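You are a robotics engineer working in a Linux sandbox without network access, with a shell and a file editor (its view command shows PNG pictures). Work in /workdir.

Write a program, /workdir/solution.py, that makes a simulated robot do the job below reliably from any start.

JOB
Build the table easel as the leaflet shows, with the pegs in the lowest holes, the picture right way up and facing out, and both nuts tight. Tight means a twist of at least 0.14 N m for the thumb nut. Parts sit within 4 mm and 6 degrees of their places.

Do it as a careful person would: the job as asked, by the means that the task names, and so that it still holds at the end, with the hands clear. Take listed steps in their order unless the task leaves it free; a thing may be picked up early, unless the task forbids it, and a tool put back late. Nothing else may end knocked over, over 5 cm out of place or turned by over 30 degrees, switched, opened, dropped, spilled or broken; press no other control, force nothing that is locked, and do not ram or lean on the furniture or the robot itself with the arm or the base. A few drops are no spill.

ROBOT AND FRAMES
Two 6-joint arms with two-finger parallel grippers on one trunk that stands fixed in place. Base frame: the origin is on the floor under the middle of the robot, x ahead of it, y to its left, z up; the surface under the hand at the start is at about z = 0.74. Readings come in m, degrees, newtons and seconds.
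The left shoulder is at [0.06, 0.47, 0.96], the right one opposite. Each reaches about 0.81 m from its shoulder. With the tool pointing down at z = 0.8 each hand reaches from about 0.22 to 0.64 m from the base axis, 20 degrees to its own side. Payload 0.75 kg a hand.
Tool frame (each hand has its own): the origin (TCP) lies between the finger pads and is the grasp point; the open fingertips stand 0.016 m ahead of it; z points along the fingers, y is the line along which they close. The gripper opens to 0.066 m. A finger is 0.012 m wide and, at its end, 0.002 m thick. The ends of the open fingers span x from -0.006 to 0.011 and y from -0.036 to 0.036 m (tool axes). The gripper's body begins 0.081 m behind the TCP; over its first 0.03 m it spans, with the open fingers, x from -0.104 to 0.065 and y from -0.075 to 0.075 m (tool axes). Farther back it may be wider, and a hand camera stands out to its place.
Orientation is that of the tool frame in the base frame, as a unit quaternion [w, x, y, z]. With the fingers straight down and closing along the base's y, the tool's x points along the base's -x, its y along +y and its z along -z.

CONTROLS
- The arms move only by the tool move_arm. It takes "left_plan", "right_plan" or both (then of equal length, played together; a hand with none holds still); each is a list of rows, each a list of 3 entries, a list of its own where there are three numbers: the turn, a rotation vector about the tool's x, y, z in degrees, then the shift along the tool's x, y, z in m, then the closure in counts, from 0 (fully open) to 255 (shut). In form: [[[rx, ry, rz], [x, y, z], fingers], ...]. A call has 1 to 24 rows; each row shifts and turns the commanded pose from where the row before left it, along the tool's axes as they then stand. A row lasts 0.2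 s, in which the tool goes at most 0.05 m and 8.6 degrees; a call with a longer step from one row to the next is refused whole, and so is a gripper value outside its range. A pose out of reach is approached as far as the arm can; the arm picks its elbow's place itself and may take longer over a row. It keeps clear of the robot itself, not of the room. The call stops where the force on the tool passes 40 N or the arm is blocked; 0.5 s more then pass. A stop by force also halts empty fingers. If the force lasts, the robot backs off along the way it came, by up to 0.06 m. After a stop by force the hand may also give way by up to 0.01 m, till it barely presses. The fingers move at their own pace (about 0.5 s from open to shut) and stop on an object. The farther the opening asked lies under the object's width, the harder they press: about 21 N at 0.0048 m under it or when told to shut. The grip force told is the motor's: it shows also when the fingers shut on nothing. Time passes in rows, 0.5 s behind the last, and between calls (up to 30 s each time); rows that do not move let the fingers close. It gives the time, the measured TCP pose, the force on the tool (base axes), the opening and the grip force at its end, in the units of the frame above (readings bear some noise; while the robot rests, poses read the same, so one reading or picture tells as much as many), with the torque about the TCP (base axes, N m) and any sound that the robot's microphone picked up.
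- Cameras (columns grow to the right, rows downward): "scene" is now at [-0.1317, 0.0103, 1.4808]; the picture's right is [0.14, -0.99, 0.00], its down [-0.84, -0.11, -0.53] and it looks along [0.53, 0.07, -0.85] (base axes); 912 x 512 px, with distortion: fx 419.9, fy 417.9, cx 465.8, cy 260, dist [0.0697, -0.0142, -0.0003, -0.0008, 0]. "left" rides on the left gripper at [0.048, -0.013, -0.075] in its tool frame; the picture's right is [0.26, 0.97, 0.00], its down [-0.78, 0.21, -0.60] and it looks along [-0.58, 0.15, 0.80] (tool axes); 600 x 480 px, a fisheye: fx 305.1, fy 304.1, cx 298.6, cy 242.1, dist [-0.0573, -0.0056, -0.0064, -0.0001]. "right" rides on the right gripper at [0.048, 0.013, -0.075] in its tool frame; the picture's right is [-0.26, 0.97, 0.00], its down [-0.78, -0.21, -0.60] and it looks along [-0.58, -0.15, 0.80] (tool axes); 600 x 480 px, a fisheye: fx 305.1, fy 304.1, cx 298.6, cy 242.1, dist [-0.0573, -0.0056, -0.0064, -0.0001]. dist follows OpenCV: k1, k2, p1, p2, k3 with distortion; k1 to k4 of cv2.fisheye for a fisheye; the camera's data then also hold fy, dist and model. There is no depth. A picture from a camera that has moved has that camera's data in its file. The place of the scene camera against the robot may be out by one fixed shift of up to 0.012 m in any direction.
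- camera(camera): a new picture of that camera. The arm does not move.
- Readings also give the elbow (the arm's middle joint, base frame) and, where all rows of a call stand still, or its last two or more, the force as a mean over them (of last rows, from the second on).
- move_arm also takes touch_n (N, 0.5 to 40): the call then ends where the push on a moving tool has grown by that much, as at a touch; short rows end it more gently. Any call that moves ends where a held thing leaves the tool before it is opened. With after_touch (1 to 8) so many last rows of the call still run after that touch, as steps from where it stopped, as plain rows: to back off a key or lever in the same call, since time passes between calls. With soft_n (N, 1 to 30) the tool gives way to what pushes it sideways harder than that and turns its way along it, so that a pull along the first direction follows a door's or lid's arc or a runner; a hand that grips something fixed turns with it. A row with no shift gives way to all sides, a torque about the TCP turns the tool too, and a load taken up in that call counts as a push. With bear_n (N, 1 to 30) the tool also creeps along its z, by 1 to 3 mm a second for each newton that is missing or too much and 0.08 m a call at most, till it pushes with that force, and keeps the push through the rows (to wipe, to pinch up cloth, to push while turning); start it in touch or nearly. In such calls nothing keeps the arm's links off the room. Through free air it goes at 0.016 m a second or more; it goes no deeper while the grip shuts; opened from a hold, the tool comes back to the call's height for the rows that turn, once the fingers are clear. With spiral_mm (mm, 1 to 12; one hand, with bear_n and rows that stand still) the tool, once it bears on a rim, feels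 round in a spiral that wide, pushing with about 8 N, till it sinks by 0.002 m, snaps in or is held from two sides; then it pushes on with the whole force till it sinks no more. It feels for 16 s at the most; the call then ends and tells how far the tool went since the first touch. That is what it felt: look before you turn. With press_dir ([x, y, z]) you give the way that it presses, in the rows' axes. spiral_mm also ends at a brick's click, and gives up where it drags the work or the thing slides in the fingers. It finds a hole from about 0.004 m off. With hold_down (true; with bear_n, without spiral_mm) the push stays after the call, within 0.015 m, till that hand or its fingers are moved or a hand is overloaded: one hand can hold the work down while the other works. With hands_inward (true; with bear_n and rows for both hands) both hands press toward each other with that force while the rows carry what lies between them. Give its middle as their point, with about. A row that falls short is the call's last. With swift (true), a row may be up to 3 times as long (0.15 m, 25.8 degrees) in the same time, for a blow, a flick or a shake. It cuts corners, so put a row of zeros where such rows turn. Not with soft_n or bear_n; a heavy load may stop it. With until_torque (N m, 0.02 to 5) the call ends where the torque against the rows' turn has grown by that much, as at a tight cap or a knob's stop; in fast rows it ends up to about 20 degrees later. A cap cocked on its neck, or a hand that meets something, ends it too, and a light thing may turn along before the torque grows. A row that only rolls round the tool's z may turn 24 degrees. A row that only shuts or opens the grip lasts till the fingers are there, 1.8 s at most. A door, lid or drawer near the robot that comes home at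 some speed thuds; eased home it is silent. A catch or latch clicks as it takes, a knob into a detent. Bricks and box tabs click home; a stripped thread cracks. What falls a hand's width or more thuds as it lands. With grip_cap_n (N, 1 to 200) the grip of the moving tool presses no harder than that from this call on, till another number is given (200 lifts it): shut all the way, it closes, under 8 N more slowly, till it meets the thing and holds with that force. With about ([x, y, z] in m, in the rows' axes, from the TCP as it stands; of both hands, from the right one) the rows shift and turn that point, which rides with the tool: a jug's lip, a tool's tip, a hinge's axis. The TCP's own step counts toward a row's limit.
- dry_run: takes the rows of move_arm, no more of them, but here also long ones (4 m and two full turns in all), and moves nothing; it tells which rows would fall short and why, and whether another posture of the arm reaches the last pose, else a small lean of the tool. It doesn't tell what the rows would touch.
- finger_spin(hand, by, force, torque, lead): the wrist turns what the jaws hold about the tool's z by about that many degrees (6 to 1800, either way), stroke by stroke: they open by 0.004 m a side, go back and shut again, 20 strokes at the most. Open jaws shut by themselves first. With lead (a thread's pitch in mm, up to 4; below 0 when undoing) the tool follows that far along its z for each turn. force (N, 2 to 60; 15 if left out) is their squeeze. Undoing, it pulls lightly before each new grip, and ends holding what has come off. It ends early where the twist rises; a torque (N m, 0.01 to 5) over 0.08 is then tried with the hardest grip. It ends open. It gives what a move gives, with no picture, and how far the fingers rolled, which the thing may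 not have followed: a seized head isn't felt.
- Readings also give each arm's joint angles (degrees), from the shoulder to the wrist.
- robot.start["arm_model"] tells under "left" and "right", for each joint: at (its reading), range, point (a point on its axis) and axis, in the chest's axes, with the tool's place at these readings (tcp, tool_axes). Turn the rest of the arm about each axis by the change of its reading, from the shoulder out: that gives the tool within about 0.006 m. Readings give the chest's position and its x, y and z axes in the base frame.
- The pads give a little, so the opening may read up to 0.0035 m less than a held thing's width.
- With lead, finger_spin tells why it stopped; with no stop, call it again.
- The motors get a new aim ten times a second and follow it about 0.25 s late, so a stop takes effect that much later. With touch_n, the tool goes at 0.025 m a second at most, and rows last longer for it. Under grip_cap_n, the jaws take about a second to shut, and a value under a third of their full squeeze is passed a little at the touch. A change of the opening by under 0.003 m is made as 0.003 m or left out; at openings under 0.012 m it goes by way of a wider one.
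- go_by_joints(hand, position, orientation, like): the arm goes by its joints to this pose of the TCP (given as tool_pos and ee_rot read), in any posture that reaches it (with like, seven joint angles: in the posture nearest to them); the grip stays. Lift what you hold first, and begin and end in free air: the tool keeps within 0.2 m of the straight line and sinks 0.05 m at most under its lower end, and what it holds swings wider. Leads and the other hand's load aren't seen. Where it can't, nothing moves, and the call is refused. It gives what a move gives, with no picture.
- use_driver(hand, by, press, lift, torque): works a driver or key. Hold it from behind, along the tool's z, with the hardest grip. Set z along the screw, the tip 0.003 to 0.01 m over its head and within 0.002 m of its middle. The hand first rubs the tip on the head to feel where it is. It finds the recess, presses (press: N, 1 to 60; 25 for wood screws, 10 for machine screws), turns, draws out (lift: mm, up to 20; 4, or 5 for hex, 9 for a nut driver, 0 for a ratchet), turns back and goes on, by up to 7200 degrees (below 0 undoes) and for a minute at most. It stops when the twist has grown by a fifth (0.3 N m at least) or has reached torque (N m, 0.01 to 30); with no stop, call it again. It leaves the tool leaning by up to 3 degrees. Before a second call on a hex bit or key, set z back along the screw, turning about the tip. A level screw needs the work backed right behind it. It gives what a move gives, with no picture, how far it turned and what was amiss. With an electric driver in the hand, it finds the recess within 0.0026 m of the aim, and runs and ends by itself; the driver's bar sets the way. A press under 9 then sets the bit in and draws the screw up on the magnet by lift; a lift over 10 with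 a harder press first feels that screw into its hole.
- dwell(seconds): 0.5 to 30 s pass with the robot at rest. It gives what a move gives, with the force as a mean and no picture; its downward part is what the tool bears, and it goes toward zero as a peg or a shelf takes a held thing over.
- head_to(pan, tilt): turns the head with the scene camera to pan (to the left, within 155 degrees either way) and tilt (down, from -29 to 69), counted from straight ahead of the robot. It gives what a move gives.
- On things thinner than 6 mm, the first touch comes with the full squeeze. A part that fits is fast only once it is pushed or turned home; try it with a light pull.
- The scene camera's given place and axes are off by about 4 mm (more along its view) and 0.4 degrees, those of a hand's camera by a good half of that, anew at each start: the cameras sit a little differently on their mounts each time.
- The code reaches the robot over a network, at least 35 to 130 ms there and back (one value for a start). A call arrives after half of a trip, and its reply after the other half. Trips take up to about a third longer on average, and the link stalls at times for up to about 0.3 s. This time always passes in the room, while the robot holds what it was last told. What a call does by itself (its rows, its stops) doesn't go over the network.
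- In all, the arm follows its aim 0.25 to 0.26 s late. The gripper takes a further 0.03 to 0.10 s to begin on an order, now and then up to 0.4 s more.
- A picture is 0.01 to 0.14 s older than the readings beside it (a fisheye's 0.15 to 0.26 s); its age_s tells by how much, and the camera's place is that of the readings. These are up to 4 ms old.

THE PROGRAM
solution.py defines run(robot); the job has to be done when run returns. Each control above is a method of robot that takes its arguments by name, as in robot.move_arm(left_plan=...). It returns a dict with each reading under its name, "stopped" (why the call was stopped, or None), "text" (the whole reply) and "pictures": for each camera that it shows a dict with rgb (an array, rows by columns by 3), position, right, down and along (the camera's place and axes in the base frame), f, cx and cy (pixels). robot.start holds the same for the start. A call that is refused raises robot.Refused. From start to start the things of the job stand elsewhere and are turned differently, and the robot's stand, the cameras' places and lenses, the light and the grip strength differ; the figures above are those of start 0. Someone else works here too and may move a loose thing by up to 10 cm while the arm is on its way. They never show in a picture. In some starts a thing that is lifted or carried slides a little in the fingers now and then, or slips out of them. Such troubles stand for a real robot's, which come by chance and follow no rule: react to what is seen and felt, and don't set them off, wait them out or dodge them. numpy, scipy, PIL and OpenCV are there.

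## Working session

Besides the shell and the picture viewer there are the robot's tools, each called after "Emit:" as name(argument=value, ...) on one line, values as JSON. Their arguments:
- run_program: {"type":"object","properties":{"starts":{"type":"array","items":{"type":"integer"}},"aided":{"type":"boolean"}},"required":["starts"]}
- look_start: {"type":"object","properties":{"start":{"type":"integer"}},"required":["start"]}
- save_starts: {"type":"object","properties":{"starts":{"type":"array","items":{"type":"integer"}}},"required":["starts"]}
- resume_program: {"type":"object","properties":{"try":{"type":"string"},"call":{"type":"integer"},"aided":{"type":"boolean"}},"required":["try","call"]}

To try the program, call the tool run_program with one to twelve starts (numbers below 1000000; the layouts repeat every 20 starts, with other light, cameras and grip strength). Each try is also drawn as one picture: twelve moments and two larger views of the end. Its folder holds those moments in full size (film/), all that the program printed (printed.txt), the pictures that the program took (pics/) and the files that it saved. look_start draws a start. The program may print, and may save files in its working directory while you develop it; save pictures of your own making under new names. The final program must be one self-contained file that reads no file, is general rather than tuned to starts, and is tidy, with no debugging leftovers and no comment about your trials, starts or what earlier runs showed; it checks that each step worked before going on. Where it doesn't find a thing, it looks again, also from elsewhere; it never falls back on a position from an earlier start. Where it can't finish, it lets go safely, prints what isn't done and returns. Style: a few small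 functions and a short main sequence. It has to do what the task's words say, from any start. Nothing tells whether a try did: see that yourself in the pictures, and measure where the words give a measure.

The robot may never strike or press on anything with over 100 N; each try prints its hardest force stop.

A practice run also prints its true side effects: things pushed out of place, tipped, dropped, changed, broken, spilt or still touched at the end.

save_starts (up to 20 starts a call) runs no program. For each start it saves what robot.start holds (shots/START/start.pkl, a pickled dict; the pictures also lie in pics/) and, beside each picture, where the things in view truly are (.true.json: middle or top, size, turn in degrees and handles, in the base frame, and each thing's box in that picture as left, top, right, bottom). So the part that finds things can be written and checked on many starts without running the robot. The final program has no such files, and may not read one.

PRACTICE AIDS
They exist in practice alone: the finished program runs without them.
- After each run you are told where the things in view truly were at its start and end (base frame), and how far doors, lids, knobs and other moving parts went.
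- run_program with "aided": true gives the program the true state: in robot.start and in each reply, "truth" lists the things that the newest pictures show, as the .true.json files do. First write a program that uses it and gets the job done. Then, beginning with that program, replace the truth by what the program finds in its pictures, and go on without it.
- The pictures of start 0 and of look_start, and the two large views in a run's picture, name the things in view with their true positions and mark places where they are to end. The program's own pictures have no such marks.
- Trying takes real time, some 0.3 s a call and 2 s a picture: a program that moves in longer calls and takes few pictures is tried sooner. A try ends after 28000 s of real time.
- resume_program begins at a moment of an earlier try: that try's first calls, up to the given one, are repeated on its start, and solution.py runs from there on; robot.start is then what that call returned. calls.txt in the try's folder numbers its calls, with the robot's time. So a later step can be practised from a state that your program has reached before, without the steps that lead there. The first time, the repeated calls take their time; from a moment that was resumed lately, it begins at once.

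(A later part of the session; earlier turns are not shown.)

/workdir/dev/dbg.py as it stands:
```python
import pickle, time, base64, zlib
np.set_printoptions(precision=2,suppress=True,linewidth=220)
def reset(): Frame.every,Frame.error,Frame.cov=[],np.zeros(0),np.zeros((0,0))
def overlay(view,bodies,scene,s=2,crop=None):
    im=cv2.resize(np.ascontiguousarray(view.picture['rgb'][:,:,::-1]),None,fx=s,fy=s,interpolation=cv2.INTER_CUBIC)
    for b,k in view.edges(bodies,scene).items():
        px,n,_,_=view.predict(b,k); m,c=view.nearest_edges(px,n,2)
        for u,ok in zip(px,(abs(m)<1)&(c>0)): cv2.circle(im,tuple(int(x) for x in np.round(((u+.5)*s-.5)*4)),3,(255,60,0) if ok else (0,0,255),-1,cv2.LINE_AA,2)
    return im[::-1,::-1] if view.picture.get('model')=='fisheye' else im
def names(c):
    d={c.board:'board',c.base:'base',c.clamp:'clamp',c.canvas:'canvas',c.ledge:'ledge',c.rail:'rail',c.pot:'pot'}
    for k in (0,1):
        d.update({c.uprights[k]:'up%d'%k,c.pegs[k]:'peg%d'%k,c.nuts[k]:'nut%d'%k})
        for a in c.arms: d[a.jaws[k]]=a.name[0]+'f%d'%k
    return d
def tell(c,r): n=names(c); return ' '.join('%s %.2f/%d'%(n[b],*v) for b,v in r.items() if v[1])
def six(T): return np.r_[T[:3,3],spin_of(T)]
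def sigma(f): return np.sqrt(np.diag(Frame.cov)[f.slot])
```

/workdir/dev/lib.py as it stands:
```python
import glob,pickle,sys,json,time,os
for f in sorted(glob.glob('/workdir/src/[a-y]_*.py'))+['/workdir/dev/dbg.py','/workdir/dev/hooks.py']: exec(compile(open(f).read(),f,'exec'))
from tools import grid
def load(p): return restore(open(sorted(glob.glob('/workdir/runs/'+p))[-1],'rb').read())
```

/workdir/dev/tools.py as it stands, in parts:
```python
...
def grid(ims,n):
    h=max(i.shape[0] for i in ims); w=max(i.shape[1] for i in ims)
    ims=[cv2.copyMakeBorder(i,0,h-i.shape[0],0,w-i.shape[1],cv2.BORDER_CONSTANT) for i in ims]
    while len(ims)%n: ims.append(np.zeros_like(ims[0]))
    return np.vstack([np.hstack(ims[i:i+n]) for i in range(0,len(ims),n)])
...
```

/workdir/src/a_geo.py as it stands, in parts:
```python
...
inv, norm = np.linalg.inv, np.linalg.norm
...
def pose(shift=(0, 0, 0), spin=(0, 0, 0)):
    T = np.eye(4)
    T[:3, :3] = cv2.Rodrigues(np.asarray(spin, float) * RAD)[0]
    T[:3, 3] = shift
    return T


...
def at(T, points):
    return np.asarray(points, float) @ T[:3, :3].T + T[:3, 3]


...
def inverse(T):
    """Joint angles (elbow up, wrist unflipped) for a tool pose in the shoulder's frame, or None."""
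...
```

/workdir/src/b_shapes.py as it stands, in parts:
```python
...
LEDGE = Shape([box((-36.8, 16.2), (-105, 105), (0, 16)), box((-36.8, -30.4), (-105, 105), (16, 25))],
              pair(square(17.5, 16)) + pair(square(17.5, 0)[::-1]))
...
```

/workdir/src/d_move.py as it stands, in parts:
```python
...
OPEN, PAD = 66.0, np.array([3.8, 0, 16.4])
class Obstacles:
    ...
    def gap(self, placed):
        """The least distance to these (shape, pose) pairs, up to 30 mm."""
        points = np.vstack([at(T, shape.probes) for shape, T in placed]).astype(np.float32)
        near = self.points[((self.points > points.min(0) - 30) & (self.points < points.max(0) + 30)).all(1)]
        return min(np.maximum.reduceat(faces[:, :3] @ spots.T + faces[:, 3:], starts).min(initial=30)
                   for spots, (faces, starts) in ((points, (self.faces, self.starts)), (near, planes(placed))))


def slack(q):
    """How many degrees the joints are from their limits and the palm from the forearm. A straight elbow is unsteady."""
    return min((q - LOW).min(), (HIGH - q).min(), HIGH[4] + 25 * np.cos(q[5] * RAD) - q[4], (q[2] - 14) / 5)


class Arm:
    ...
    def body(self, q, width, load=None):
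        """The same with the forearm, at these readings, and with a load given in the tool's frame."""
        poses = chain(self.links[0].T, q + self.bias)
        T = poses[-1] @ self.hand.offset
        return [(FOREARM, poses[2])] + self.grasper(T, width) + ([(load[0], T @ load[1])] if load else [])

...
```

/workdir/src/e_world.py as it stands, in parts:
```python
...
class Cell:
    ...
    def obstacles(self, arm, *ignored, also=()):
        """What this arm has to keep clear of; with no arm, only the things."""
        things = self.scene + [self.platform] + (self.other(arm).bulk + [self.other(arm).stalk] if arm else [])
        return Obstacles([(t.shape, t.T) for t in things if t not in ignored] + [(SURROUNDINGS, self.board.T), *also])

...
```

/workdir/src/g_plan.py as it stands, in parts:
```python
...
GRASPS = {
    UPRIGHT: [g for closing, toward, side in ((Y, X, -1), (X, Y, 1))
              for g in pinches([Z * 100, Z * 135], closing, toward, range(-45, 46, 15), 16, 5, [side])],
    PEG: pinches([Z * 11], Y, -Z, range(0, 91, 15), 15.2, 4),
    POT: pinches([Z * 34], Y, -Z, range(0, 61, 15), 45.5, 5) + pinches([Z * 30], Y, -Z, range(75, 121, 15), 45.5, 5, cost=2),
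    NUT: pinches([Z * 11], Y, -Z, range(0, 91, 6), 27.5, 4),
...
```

View /workdir/v/a.png

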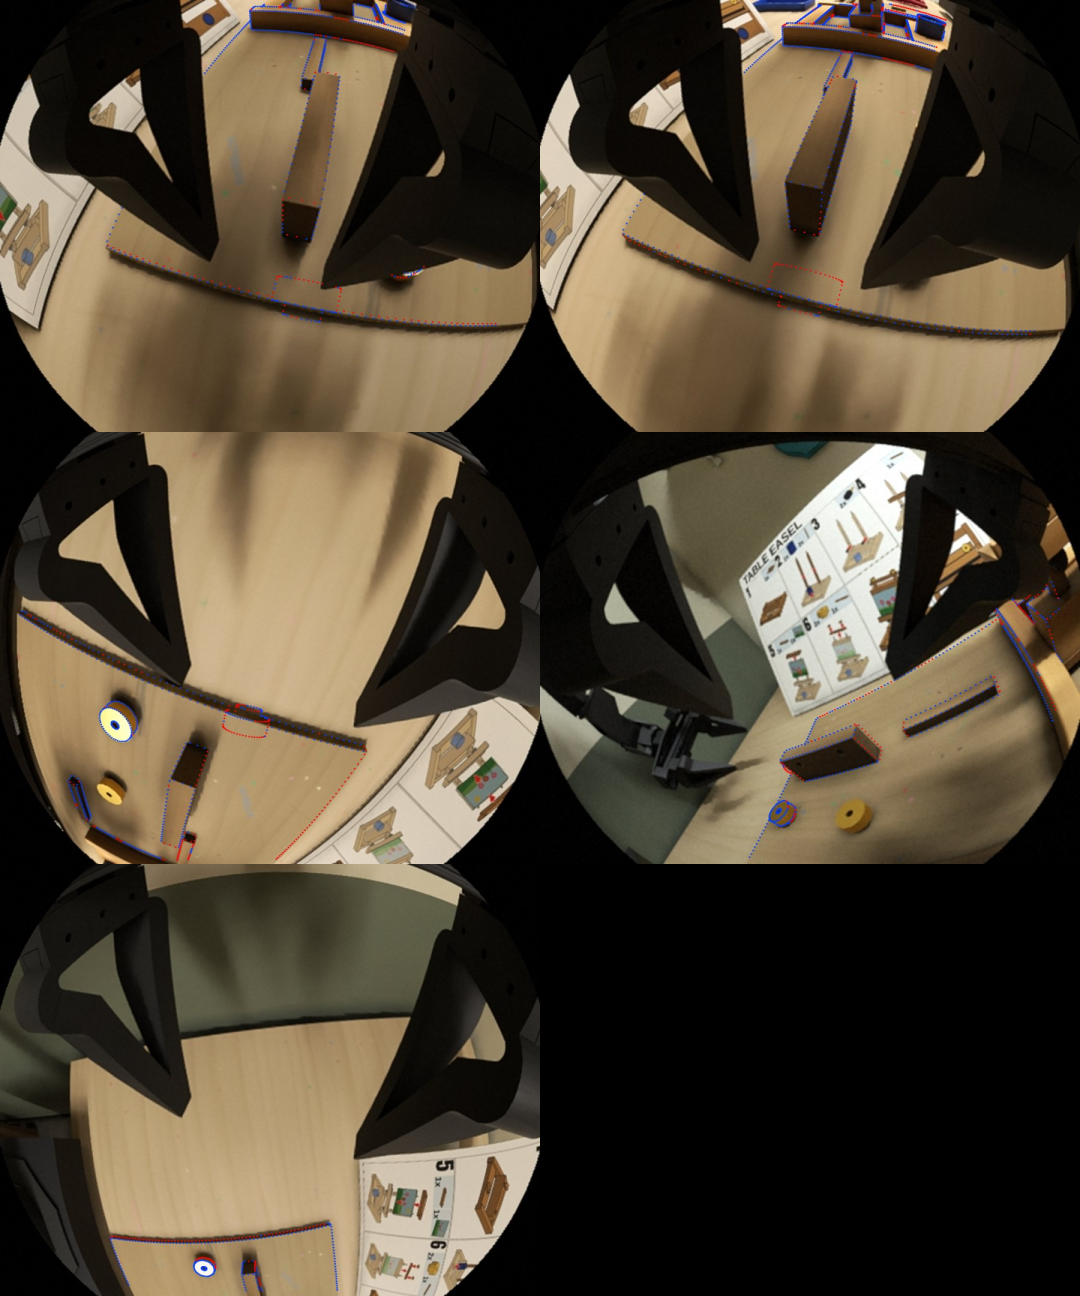

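```bash
cd /workdir/dev; cat > lk.py <<'E'
import cv2,sys,numpy as np
from tools import grid
run=sys.argv[1]; s=float(sys.argv[2])
ims=[]
for k in map(int,sys.argv[3:]):
    im=cv2.imread('/workdir/runs/%s/look_%04d.jpg'%(run,k))
    for j in range(im.shape[1]//900):
        i=cv2.resize(im[:,j*900:j*900+900],None,fx=s,fy=s,interpolation=cv2.INTER_AREA); cv2.putText(i,str(k),(4,20),0,.7,(0,255,0),2); ims.append(i)
cv2.imwrite('/workdir/v/a.png',grid(ims,max(1,int(1850/ims[0].shape[1]))))
E
python lk.py 024_start3 1 324 333 344; head -24 ../runs/024_start3/printed.txt | cut -c1-200
```

```text
[12 22s] look ['l'] lf0+lf1 0.75
[16 29s] look ['l'] lf0+lf1 0.77
[21 38s] look ['l'] lf0+lf1 0.76
[27 53s] look ['l'] lf0+lf1 0.71
[33 71s] look ['l'] lf0+lf1 0.77
[37 78s] look ['l'] lf0+lf1 0.68
[44 94s] look ['r'] rf0+rf1 0.72
[49 105s] look ['r'] rf0+rf1 0.65
[53 113s] look ['r'] rf0+rf1 0.67
[58 126s] look ['r'] rf0+rf1 0.74
[62 132s] look ['r'] rf0+rf1 0.71
[66 138s] look ['r'] rf0+rf1 0.59
[68 142s] locate ledge 0.83 [-134.72 -268.4     0.29   -0.86   -0.02 -177.05]
[68 142s] locate rail 0.76 [  64.39 -268.03    8.92    4.14    0.64 -179.85]
[68 142s] locate pot 0.78 [  1.23 408.98  -1.36 -17.63  -1.77   0.76]
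[68 142s] locate nut0 0.72 [-124.22  307.53    0.41    0.01    0.04   -0.24]
[68 142s] locate nut1 0.67 [-77.26 404.83  -2.85 -41.93  12.89   0.7 ]
[68 142s] ===== pot Mon Dec 28 06:43:05 2026
[68 142s] plan pot 9.324099077958104 [('left', array([ 2.,  3., 30.]), array([ 0.4,  0.6, -0.7]))]
[74 172s] look ['l'] pot 0.70
[78 176s] look ['l'] pot 0.71
[84 184s] look ['l'] pot 0.73
[95 206s] look ['l', 'r'] base 0.75 pot 0.65
[95 206s]    seen 30.7 [-1.18  0.65] [-0.29 -0.41  1.61] base [30.09 -0.51 -0.18]
```

View /workdir/v/a.png

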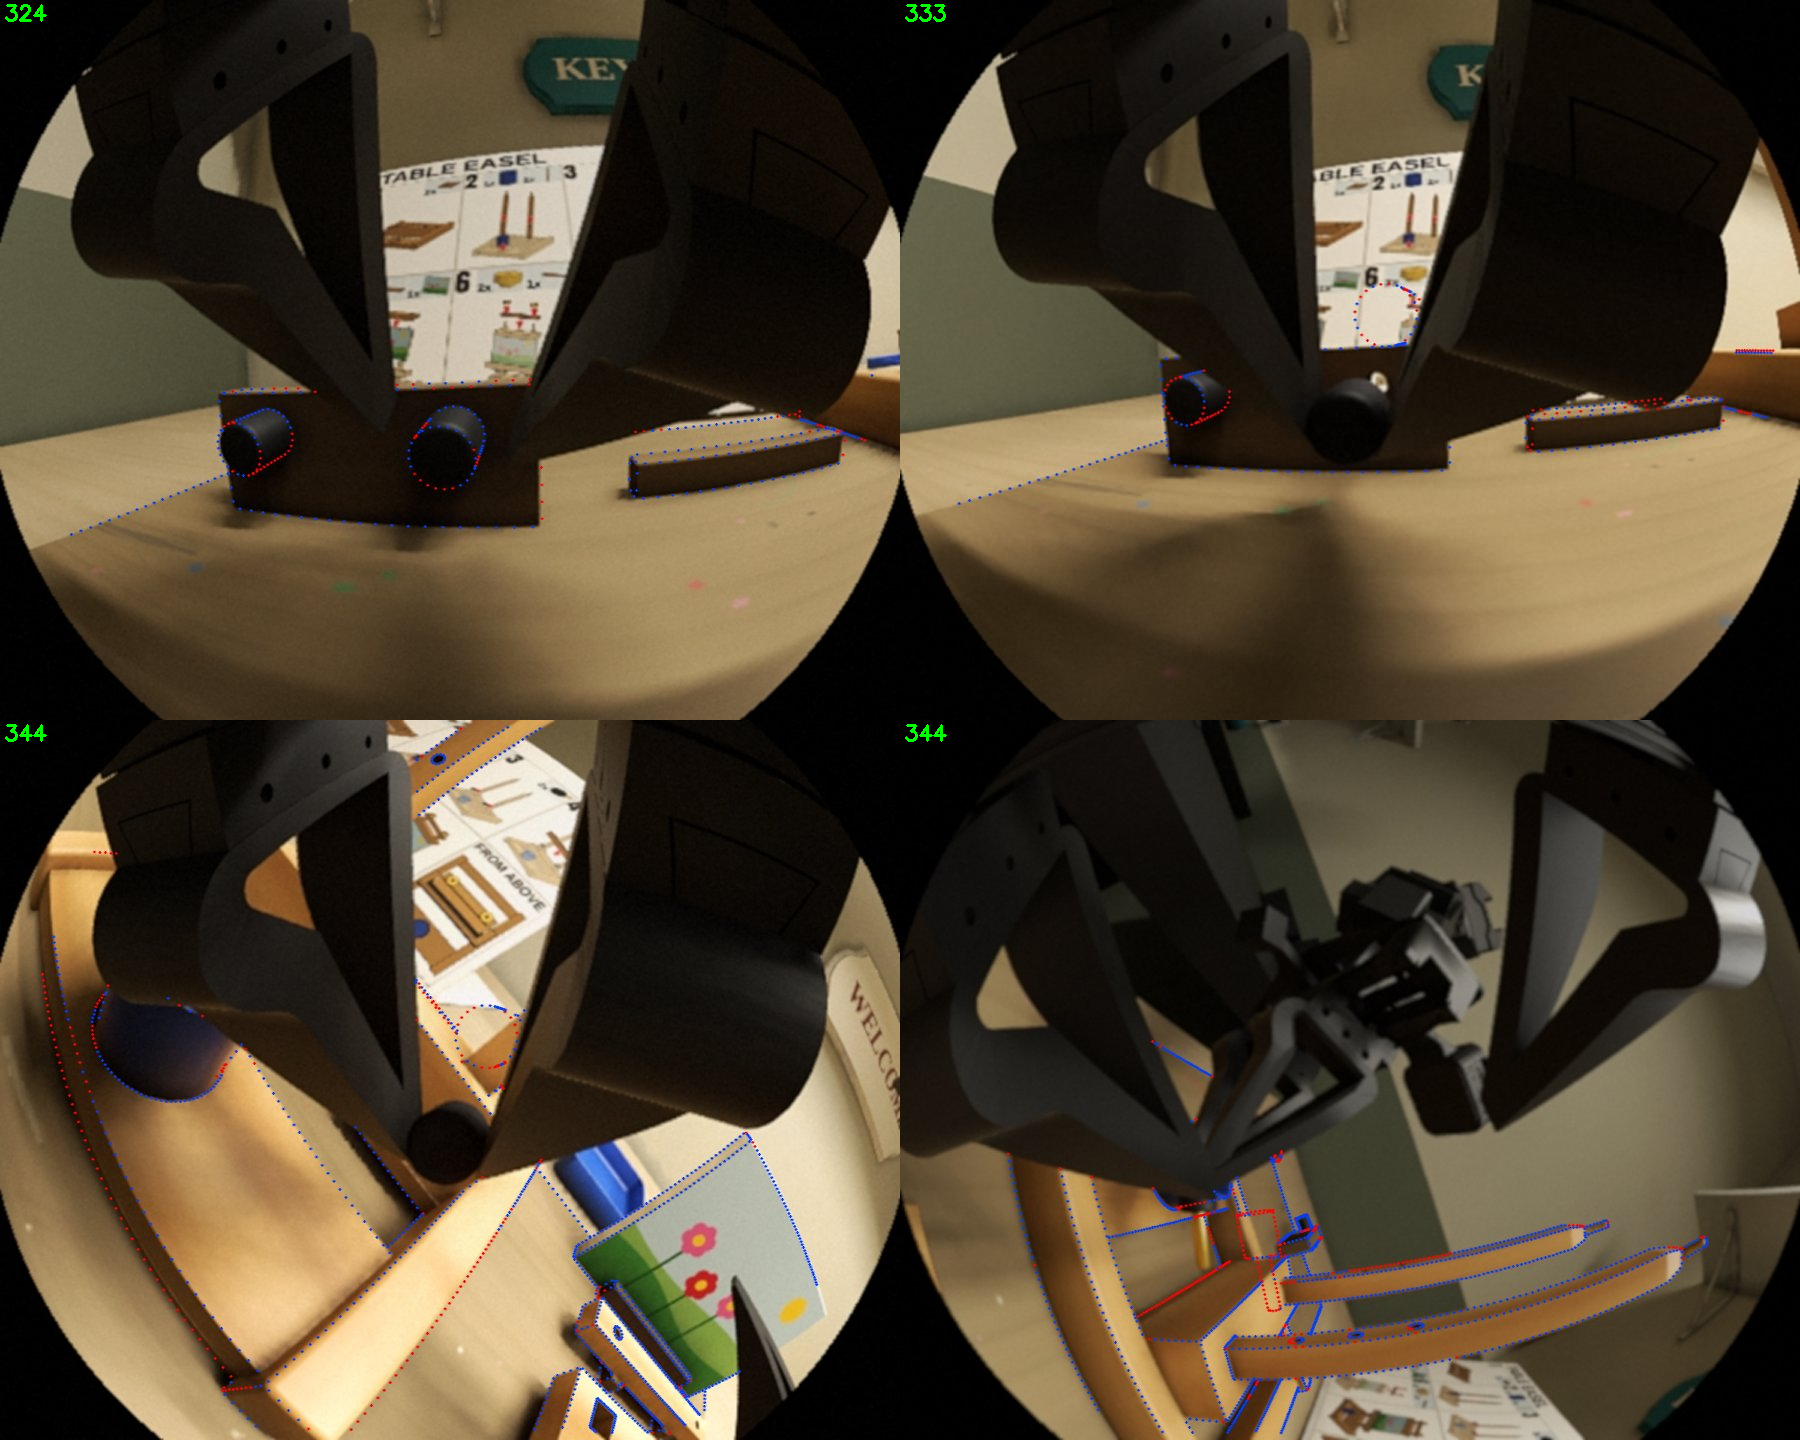

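```bash
cd /workdir/dev; grep -v '!! None' ../runs/024_start0/printed.txt | awk '/===== ledge/,/===== rail/' | cut -c1-170 | grep -v ' fk \| at [0-9]' | head -90; grep -c camera ../runs/024_start0/calls.txt; python lk.py 024_start0 .5 470 478 488 495 533 538 568 571 578 834 837 863
```

```text
[458 702s] ===== ledge Mon Dec 28 06:56:31 2026
[458 702s] plan ledge 30.361943543678066 [('right', array([-10.,   0.,   6.]), array([ 0.,  0., -1.])), ('left', array([-10.,  27.,   8.]), array([ 0. , -1. , -0.3]))]
[466 734s] look ['r'] ledge 0.95
[470 738s] look ['r'] ledge 0.92
[478 747s] look ['r'] ledge 0.97
[488 772s] look ['l', 'r'] ledge 0.56
[495 780s] look ['l', 'r'] ledge 0.68
Trouble with the ledge: the left arm does not reach.
[511 811s] look ['l', 'r'] ledge 0.91
[518 832s] look ['r'] ledge 0.87
[527 842s] plan ledge 24.12760420244922 [('right', array([-10.,   1.,   6.]), array([ 0. ,  0.3, -1. ])), ('left', array([-10.,  42.,   8.]), array([ 0. , -0.9, -0.4]))]
[533 870s] look ['r'] ledge 0.49
[538 875s] look ['r'] ledge 0.54
Trouble with the ledge: the fingers missed a part.
[559 912s] look ['l', 'r'] ledge 0.93
[559 912s] plan ledge 27.04457872740169 [('right', array([-10., -91.,   6.]), array([ 0. , -0.3, -1. ])), ('left', array([-10.,  27.,   8.]), array([ 0. , -1. , -0.3]))]
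[568 944s] look ['r'] ledge 0.94
[571 947s] look ['r'] ledge 0.94
[578 955s] look ['r'] ledge 0.92
Trouble with the ledge: no free way for the left arm.
[594 997s] look ['l', 'r'] ledge 0.88
[604 1032s] look ['r'] ledge 0.91
[610 1040s] plan ledge 26.501911259031775 [('right', array([-10., -91.,   6.]), array([ 0. , -0.3, -1. ])), ('left', array([-10.,  27.,   8.]), array([ 0. , -1. , -0.3]))
[616 1062s] look ['r'] ledge 0.88
[619 1066s] look ['r'] ledge 0.91
[626 1074s] look ['r'] ledge 0.80
Trouble with the ledge: no free way for the left arm.
[640 1103s] look ['l', 'r'] ledge 0.90
[646 1118s] look ['r'] ledge 0.81
[651 1126s] plan ledge 27.879817467797434 [('right', array([-10., -75.,   6.]), array([ 0.,  0., -1.])), ('left', array([-10.,  27.,   8.]), array([ 0. , -1. , -0.3]))]
[657 1149s] look ['r'] ledge 0.94
[660 1152s] look ['r'] ledge 0.95
[669 1162s] look ['r'] ledge 0.96
[684 1209s] look ['l', 'r'] ledge 0.70
[690 1215s] look ['l', 'r'] ledge 0.79
[702 1228s] look ['l'] ledge 0.90
[718 1271s] look ['l', 'r'] base 0.91 easel 0.80 ledge 0.88
[718 1271s]    seen 208.6 [0.71 1.84] [0.44 0.29 0.23] base [34.51  0.35  0.93]
[723 1276s] look ['l', 'r'] base 0.94 easel 0.80 ledge 0.87
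[723 1276s]    seen 197.7 [-0.85  1.01] [1.04 0.32 0.83] base [34.7   1.29  0.91]
[729 1281s] look ['l', 'r'] base 0.89 easel 0.81 ledge 0.87
[729 1281s]    seen 186.7 [-0.06  0.58] [ 0.59  0.5  -0.2 ] base [34.23  0.16  0.83]
[734 1285s] look ['l', 'r'] base 0.91 easel 0.81 ledge 0.89
[734 1285s]    seen 177.6 [-0.21  1.79] [0.58 0.26 0.57] base [34.29  0.1   0.84]
[739 1290s] look ['l', 'r'] base 0.91 easel 0.80 ledge 0.86
[739 1290s]    seen 159.7 [ 0.03 -0.62] [ 0.31  0.41 -0.22] base [34.45 -0.07  0.83]
[744 1295s] look ['l', 'r'] base 0.91 easel 0.73 ledge 0.87
[744 1295s]    seen 118.8 [ 0.16 -0.08] [2.61 1.48 0.6 ] base [34.52 -0.06  0.86]
[749 1301s] look ['l', 'r'] base 0.90 easel 0.78 ledge 0.86
[749 1301s]    seen 69.1 [-0.06 -0.63] [1.7  1.47 0.55] base [34.75  0.43  1.02]
[754 1307s] look ['l', 'r'] base 0.81 easel 0.77 ledge 0.80
[754 1307s]    seen 22.5 [ 0.11 -0.76] [0.79 1.12 0.54] base [34.26  0.92  1.45]
[759 1312s] look ['l', 'r'] base 0.86 easel 0.79 ledge 0.82
[759 1312s]    seen -0.3 [ 0.44 -0.66] [0.21 0.44 0.68] base [34.24  0.64  0.98]
[766 1320s] look ['l', 'r'] base 0.85 easel 0.83 ledge 0.86
[766 1320s] final -0.3 [ 0.44  0.07 -0.  ] [ 0.41 -2.34  0.41] base [34.16  0.52  0.17 -0.06 -0.01  1.11]
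[766 1320s] ===== canvas Mon Dec 28 07:08:51 2026
[766 1320s] plan canvas 15.196382083422579 [('right', array([  0., -77., 110.]), array([ 0. ,  0.9, -0.5]))]
[775 1344s] look ['r'] canvas 0.78
[779 1349s] look ['r'] canvas 0.81
[788 1359s] look ['r'] canvas 0.78
[799 1383s] look ['l', 'r'] base 0.83 easel 0.76 canvas 0.77
[799 1383s]    seen 15.8 [ -2.93 -11.09] [-5.17  1.76  1.47] base [34.29  0.96  0.99]
[805 1388s] look ['l', 'r'] base 0.81 easel 0.87 canvas 0.86
[805 1388s]    seen 15.0 [ 0.44 -0.88] [0.14 0.   0.46] base [34.34  0.82  0.99]
[814 1396s] look ['l', 'r'] base 0.83 easel 0.92 canvas 0.86
[814 1396s]    seen 1.1 [-1.26 -1.04] [-0.42 -0.48 -0.53] base [34.29  0.69  0.89]
[819 1401s] look ['l', 'r'] base 0.84 easel 0.91 canvas 0.86
[819 1401s]    seen 0.8 [-0.05  0.65] [ 0.2   0.65 -0.36] base [34.28  1.22  0.91]
[826 1408s] look ['l', 'r'] base 0.85 easel 0.88 canvas 0.95
[826 1408s] final 0.5 [-0.56  0.33  0.  ] [-0.34  0.94 -0.45] base [34.21  1.01  0.16 -0.06 -0.02  0.91]
[826 1408s] ===== clamp Mon Dec 28 07:11:00 2026
[826 1408s] plan clamp 22.993106941538755 [('right', array([ -8., -74.,   4.]), array([ 0. ,  0.5, -0.9]))]
[834 1428s] look ['r'] clamp 0.96
[837 1431s] look ['r'] clamp 0.96
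Trouble with the clamp bar: the fingers missed a part.
[863 1474s] look ['l', 'r'] clamp 0.21
[872 1499s] look ['r'] 
[877 1508s] look ['r'] 
[877 1508s] locate clamp 0.86 [ -47.52 -270.98    7.45   -3.09    1.71   61.74]
[877 1508s] plan clamp 17.24592401188673 [('right', array([ -8., -28.,   5.]), array([ 0. ,  0.7, -0.7]))]
[882 1528s] look ['r'] clamp 0.94
[886 1532s] look ['r'] clamp 0.92
[893 1541s] look ['r'] clamp 0.91
[904 1565s] look ['l', 'r'] base 0.82 easel 0.89 clamp 0.89
[904 1565s]    seen 68.8 [-0.06 -2.47] [-0.62  0.26 -0.44] base [34.79  2.43  1.19]
[914 1574s] look ['l', 'r'] base 0.84 easel 0.87 clamp 0.84
[914 1574s]    seen 57.2 [ 0.02 -0.38] [-0.62  0.04  0.31] base [34.92  2.38  1.18]
[919 1578s] look ['l', 'r'] base 0.84 easel 0.87 clamp 0.86
[919 1578s]    seen 43.9 [ 0.58 -1.2 ] [-0.94  0.49  0.51] base [34.97  2.3   1.21]
670
```

View /workdir/v/a.png

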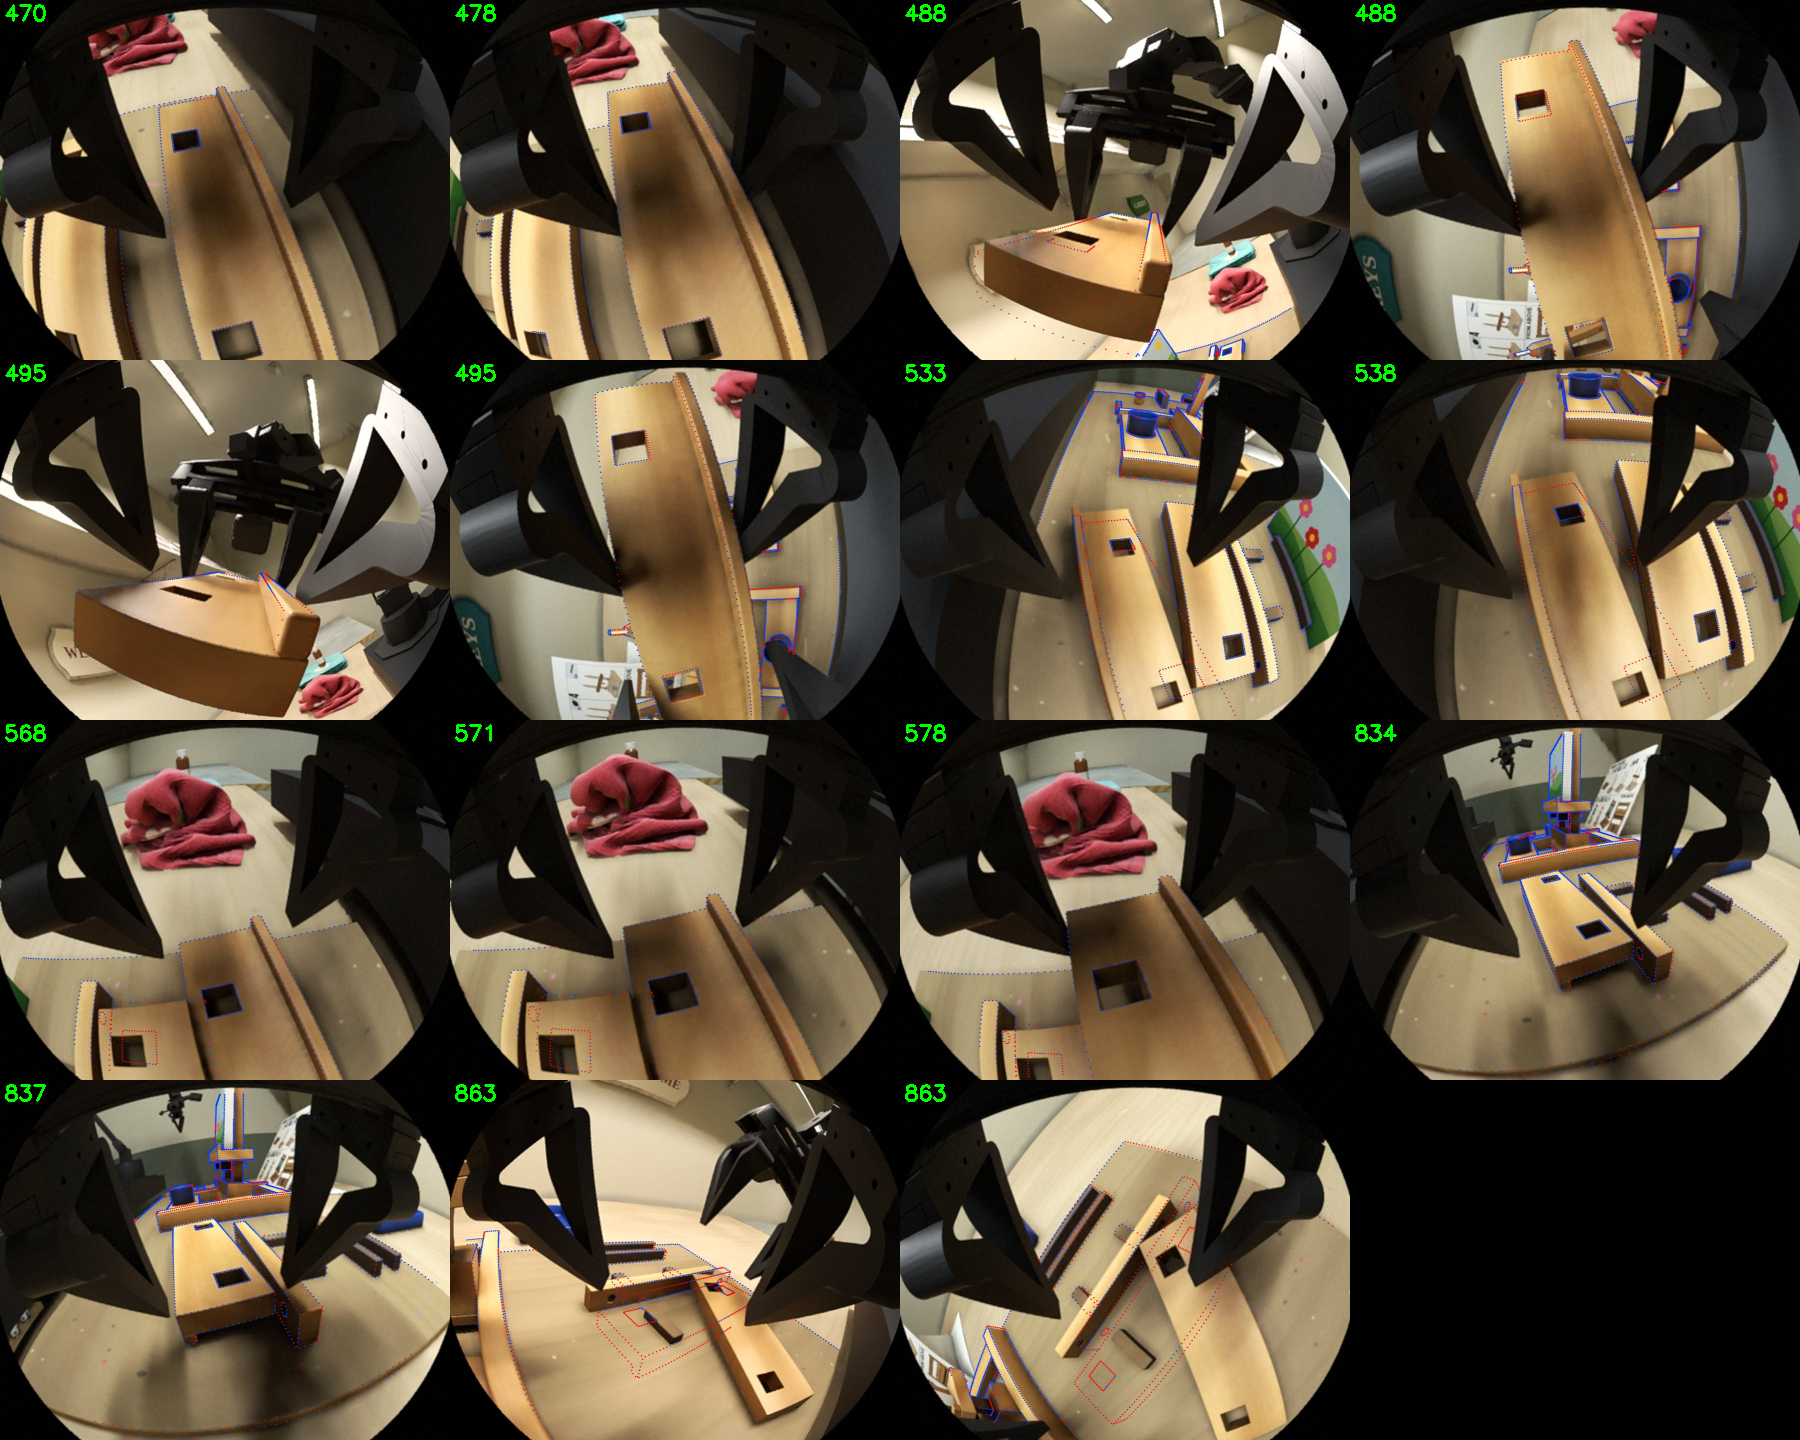

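```bash
cd /workdir/dev; cat > y3.py <<'E'
from lib import *
for k in (495,584,629):
    c=load('024_start0/snap_%d_trouble.pkl'%k); L,R=c.left,c.right
    print(k,'L',L.q.round(),'R',R.q.round(),'ledge',six(c.ledge.T),'in hand',six(R.load[1]),'clasp',six(R.clasp.offset))
    for g in GRASPS[LEDGE]:
        p=at(g.T,PAD)
        if abs(p[1]-27)<1 and g.T[1,2]<-.9:
            for back in (0,35):
                T=c.ledge.T@g.T@pose(-Z*back); q=inverse(inv(L.links[0].T)@T)
                if q is not None and slack(q-L.bias)>-10: 
                    q=q-L.bias; ob=c.obstacles(L); b=L.body(q,66)
                    print('  ',back,q.round(),'slack %.1f'%slack(q),[round(float(ob.gap([x])),1) for x in b])
E
python y3.py
```

```text
495 L [ -68.    1.  113.  163.   19. -121.] R [ 67.  -6.  98. -20.  52. 144.] ledge [ 310.21  -75.66 1100.12  -10.84  -41.68   11.81] in hand [ -4.27  10.39  20.54 109.21 110.33  31.13] clasp [ -1.14  -1.07  -0.24   1.47 -31.49   0.41]
   0 [ -61.   10.  113. -157.   40. -157.] slack 10.9 [30.0, 11.3, 8.8, 5.9, 6.2, 11.4, 11.6]
   35 [ -60.    4.  121. -156.   43. -157.] slack 10.7 [30.0, 30.0, 30.0, 6.1, 6.2, 11.8, 11.7]
   0 [ -61.   10.  113. -156.   41.   23.] slack 11.7 [30.0, 11.4, 23.6, 6.2, 5.9, 11.4, 11.6]
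   35 [ -59.    5.  121. -155.   44.   22.] slack 12.6 [30.0, 30.0, 30.0, 6.2, 6.0, 11.5, 12.1]
   0 [ -64.    7.  111. -168.   28. -148.] slack -0.1 [30.0, 12.5, 7.2, 6.2, 6.3, 11.4, 11.6]
   35 [ -64.    1.  119. -168.   30. -148.] slack 0.3 [30.0, 30.0, 30.0, 6.3, 6.0, 12.4, 11.7]
   0 [ -64.    8.  112. -167.   30.   31.] slack 1.2 [30.0, 12.7, 30.0, 6.2, 6.3, 11.4, 11.6]
   35 [ -63.    2.  119. -166.   31.   31.] slack 1.8 [30.0, 30.0, 30.0, 5.9, 6.3, 11.5, 14.5]
584 L [  4. -27. 125.   2.  79.   6.] R [  71.   16.  115. -117.   39. -122.] ledge [275.68  71.97 999.7   40.69 -66.74  35.23] in hand [  93.22   10.24   -1.21 -119.5  -119.21   15.48] clasp [-0.12 -0.05 -0.11  0.36 -0.14 -0.11]
   0 [-90.   5. 129. 101.  66. -53.] slack 21.4 [30.0, 10.8, 8.4, 6.0, 6.2, 11.5, 11.5]
   35 [-96.   2. 131.  96.  70. -51.] slack 19.1 [30.0, 30.0, 30.0, 6.0, 6.2, 11.6, 11.6]
   0 [-89.   4. 130. 102.  66. 126.] slack 19.8 [30.0, 10.8, 23.6, 6.2, 6.0, 11.5, 11.5]
   35 [-95.   1. 132.  97.  70. 128.] slack 17.5 [30.0, 30.0, 30.0, 6.1, 6.0, 11.6, 11.6]
   0 [-91.   9. 122.  92.  72. -47.] slack 21.7 [30.0, 12.1, 7.2, 6.3, 6.3, 11.5, 11.5]
   35 [-97.   6. 123.  88.  77. -46.] slack 21.9 [30.0, 30.0, 30.0, 5.9, 6.0, 12.1, 11.6]
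   0 [-91.   8. 124.  92.  72. 132.] slack 22.0 [30.0, 12.1, 30.0, 6.3, 6.1, 11.5, 11.5]
   35 [-97.   5. 125.  88.  76. 134.] slack 22.2 [30.0, 30.0, 30.0, 6.0, 5.9, 11.6, 13.9]
629 L [  5. -27. 125.   2.  78.   5.] R [ 71.   3. 123. -67.  32.  15.] ledge [259.53 -14.64 959.41  27.88 -42.92  30.84] in hand [ -85.75   -9.82   -2.29 -119.04  120.46  -17.87] clasp [-0.26 -1.34 -0.64 -1.63  0.05 -0.89]
   0 [-87.  12. 118. 103.  48. -73.] slack 20.8 [30.0, 10.8, 8.4, 6.0, 6.3, 11.5, 11.5]
   35 [-91.   8. 122.  99.  51. -71.] slack 21.6 [30.0, 30.0, 30.0, 5.9, 6.1, 11.6, 11.6]
   0 [-86.  12. 120. 104.  47. 106.] slack 21.1 [30.0, 10.8, 27.4, 6.2, 6.0, 11.5, 11.5]
   35 [-90.   7. 124. 100.  50. 108.] slack 21.9 [30.0, 30.0, 30.0, 6.2, 6.0, 11.6, 11.6]
   0 [-88.  14. 112.  87.  52. -59.] slack 19.5 [30.0, 12.1, 7.2, 6.3, 6.3, 11.5, 11.5]
   35 [-92.  10. 114.  84.  55. -57.] slack 20.1 [30.0, 30.0, 30.0, 5.9, 6.0, 12.2, 11.6]
   0 [-88.  14. 113.  88.  51. 120.] slack 19.9 [30.0, 12.1, 25.8, 6.3, 6.1, 11.5, 11.5]
   35 [-92.   9. 116.  85.  55. 121.] slack 20.4 [30.0, 30.0, 30.0, 6.0, 5.9, 11.6, 14.0]
```

```bash
cd /workdir/dev; grep -v '!! None' ../runs/024_start0/printed.txt | awk '/===== nut1/,/1835 /' | cut -c1-170 | grep -v 'look\| at [0-9]' | head -64; python - <<'E'
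import cv2,numpy as np
from tools import grid
ims=[cv2.imread('/workdir/runs/024_start0/look_%04d.jpg'%k) for k in (1486,1585)]
cv2.imwrite('/workdir/v/a.png',np.vstack(ims))
E
```

```text
[1448 2458s] ===== nut1 Mon Dec 28 07:32:10 2026
[1448 2458s] plan nut1 11.879895200301588 [('left', array([-1., -3.,  8.]), array([-0.2, -0.6, -0.7]))]
[1480 2519s]    seen 33.6 [0.28 4.77] [-0.07 -1.51  1.31] base [34.26  0.78  0.89]
[1486 2526s]    seen 12.0 [2.8 2.1] [ 1.12 -0.33 -0.51] base [33.9   0.81  0.95]
[1493 2534s]    fk 9.9 [ 1.62 -2.51]
[1497 2536s]    seen 10.7 [ 3.05 -1.52] [-0.4  -0.37 -0.15] base [34.03  0.48  0.84]
[1501 2541s]    fk 9.7 [ 1.17 -2.12]
[1505 2543s]    seen 9.4 [ 1.19 -0.54] [-0.9   0.12 -0.13] base [34.23  0.57  0.84]
[1506 2545s]    fk 7.7 [1.94 2.83]
[1510 2547s]    seen 9.1 [1.9  1.32] [-11.18  -0.15  -0.2 ] base [34.09  0.59  0.74]
[1518 2557s]    fk 9.7 [-0.63 -1.82]
[1522 2559s]    seen 10.0 [ 0.38 -0.44] [-1.42  1.   -0.84] base [33.84  0.69  0.81]
[1523 2562s]    fk 10.0 [1.57 0.74]
[1527 2563s]    seen 10.3 [1.64 0.55] [-0.31  0.46 -0.17] base [33.82  0.76  0.86]
[1528 2566s]    fk 9.6 [0.2  0.01]
[1532 2568s]    seen 10.3 [0.78 1.37] [-1.46  0.15  0.13] base [33.82  0.69  0.83]
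[1533 2571s]    fk 10.1 [ 0.4  -1.12]
[1537 2573s]    seen 10.2 [ 1.38 -0.02] [-2.    0.22 -0.14] base [33.81  0.33  0.82]
[1541 2578s]    fk 10.1 [ 0.55 -2.39]
[1545 2579s]    seen 10.2 [ 0.05 -2.51] [-1.21 -0.54  0.62] base [34.07  0.48  0.8 ]
[1550 2585s]    fk 10.2 [ 0.32 -2.34]
[1554 2587s]    seen 10.1 [ 1.68 -1.75] [-0.65  0.07 -0.58] base [33.64  0.26  0.8 ]
[1559 2593s]    fk 9.6 [ 0.43 -2.3 ]
[1563 2595s]    seen 10.4 [ 0.85 -2.54] [ 0.19 -0.18 -0.84] base [33.69  0.43  0.79]
[1566 2599s]    fk 9.9 [-0.26 -0.01]
[1570 2601s]    seen 10.6 [ 0.61 -0.72] [-0.21 -0.42 -0.04] base [33.89  0.6   0.81]
[1571 2604s]    fk 10.3 [ 1.28 -1.66]
[1575 2606s]    seen 11.2 [0.1  0.58] [-0.6  -1.23  0.4 ] base [34.   0.4  0.8]
[1576 2608s]    fk 11.4 [ 0.02 -0.45]
[1580 2610s]    seen 11.1 [0.66 0.76] [-0.23 -1.11  0.27] base [33.94  0.31  0.81]
[1581 2613s]    fk 11.2 [0.72 0.98]
[1585 2615s]    seen 11.4 [0.59 0.69] [-1.05 -1.58  0.35] base [33.94  0.33  0.79]
[1590 2621s]    fk 11.3 [ 0.55 -3.38]
[1594 2623s]    seen 11.2 [ 0.   -1.37] [-1.11 -0.94 -0.52] base [33.84  0.35  0.76]
[1595 2625s]    fk 11.2 [0.57 0.21]
[1599 2627s]    seen 11.8 [ 0.78 -0.4 ] [-0.64 -1.02  0.36] base [33.76  0.42  0.81]
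[1600 2630s]    fk 11.1 [ 0.82 -1.05]
[1604 2632s]    seen 11.8 [ 0.73 -0.85] [-1.59 -0.85  0.31] base [33.66  0.36  0.81]
[1605 2635s]    fk 11.7 [-0.95  0.96]
[1609 2637s]    seen 11.7 [-0.33  0.83] [-1.26 -1.15 -0.25] base [33.84  0.43  0.85]
[1611 2641s]    fk 11.4 [ 0.62 -1.1 ]
[1615 2642s]    seen 11.7 [0.39 0.17] [-0.57 -1.31 -0.04] base [33.95  0.32  0.78]
[1616 2645s]    fk 12.0 [-0.72  0.08]
[1620 2647s]    seen 11.8 [ 0.69 -0.13] [-0.34 -0.81 -0.06] base [33.86  0.22  0.79]
[1621 2650s]    fk 11.7 [0.   0.05]
[1625 2652s]    seen 11.8 [ 0.88 -0.13] [-0.69 -1.44 -0.14] base [34.05  0.23  0.7 ]
[1626 2654s]    fk 12.0 [-0.19 -0.49]
[1630 2656s]    seen 11.8 [0.98 0.55] [ 0.2  -1.01 -0.59] base [33.99  0.28  0.75]
[1635 2662s]    fk 11.7 [-0.76 -1.45]
[1639 2664s]    seen 11.8 [-0.15  0.2 ] [-0.44 -0.41 -0.02] base [34.02 -0.04  0.8 ]
[1640 2666s]    fk 11.5 [1.23 0.29]
[1644 2668s]    seen 11.7 [1.15 1.09] [-0.13 -1.57 -0.32] base [34.01  0.11  0.77]
[1645 2671s]    fk 11.3 [ 0.47 -1.59]
[1649 2673s]    seen 11.3 [0.8  0.86] [-1.58 -1.42  0.02] base [33.96  0.48  0.79]
[1650 2676s]    fk 11.7 [1.43 0.73]
[1654 2677s]    seen 14.1 [ 0.23 -0.66] [-1.05 -1.52 -0.15] base [34.12  0.23  0.74]
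[1661 2686s]    fk 11.2 [-1.22  0.03]
[1665 2687s]    seen 11.7 [-0.96 -0.97] [-0.31 -0.42 -0.28] base [34.05  0.36  0.74]
[1666 2690s]    fk 11.7 [ 0.44 -1.25]
[1670 2692s]    seen 11.9 [ 0.17 -0.63] [-0.78 -1.38  0.29] base [34.08  0.34  0.69]
[1671 2695s]    fk 12.0 [ 0.2  -1.09]
[1675 2696s]    seen 11.9 [ 0.44 -0.79] [ 0.28 -0.19 -0.34] base [34.09  0.25  0.7 ]
[1676 2699s]    fk 11.7 [ 0.74 -0.11]
[1680 2701s]    seen 11.7 [0.35 0.09] [ 0.52 -0.28 -0.68] base [33.94  0.28  0.82]
```

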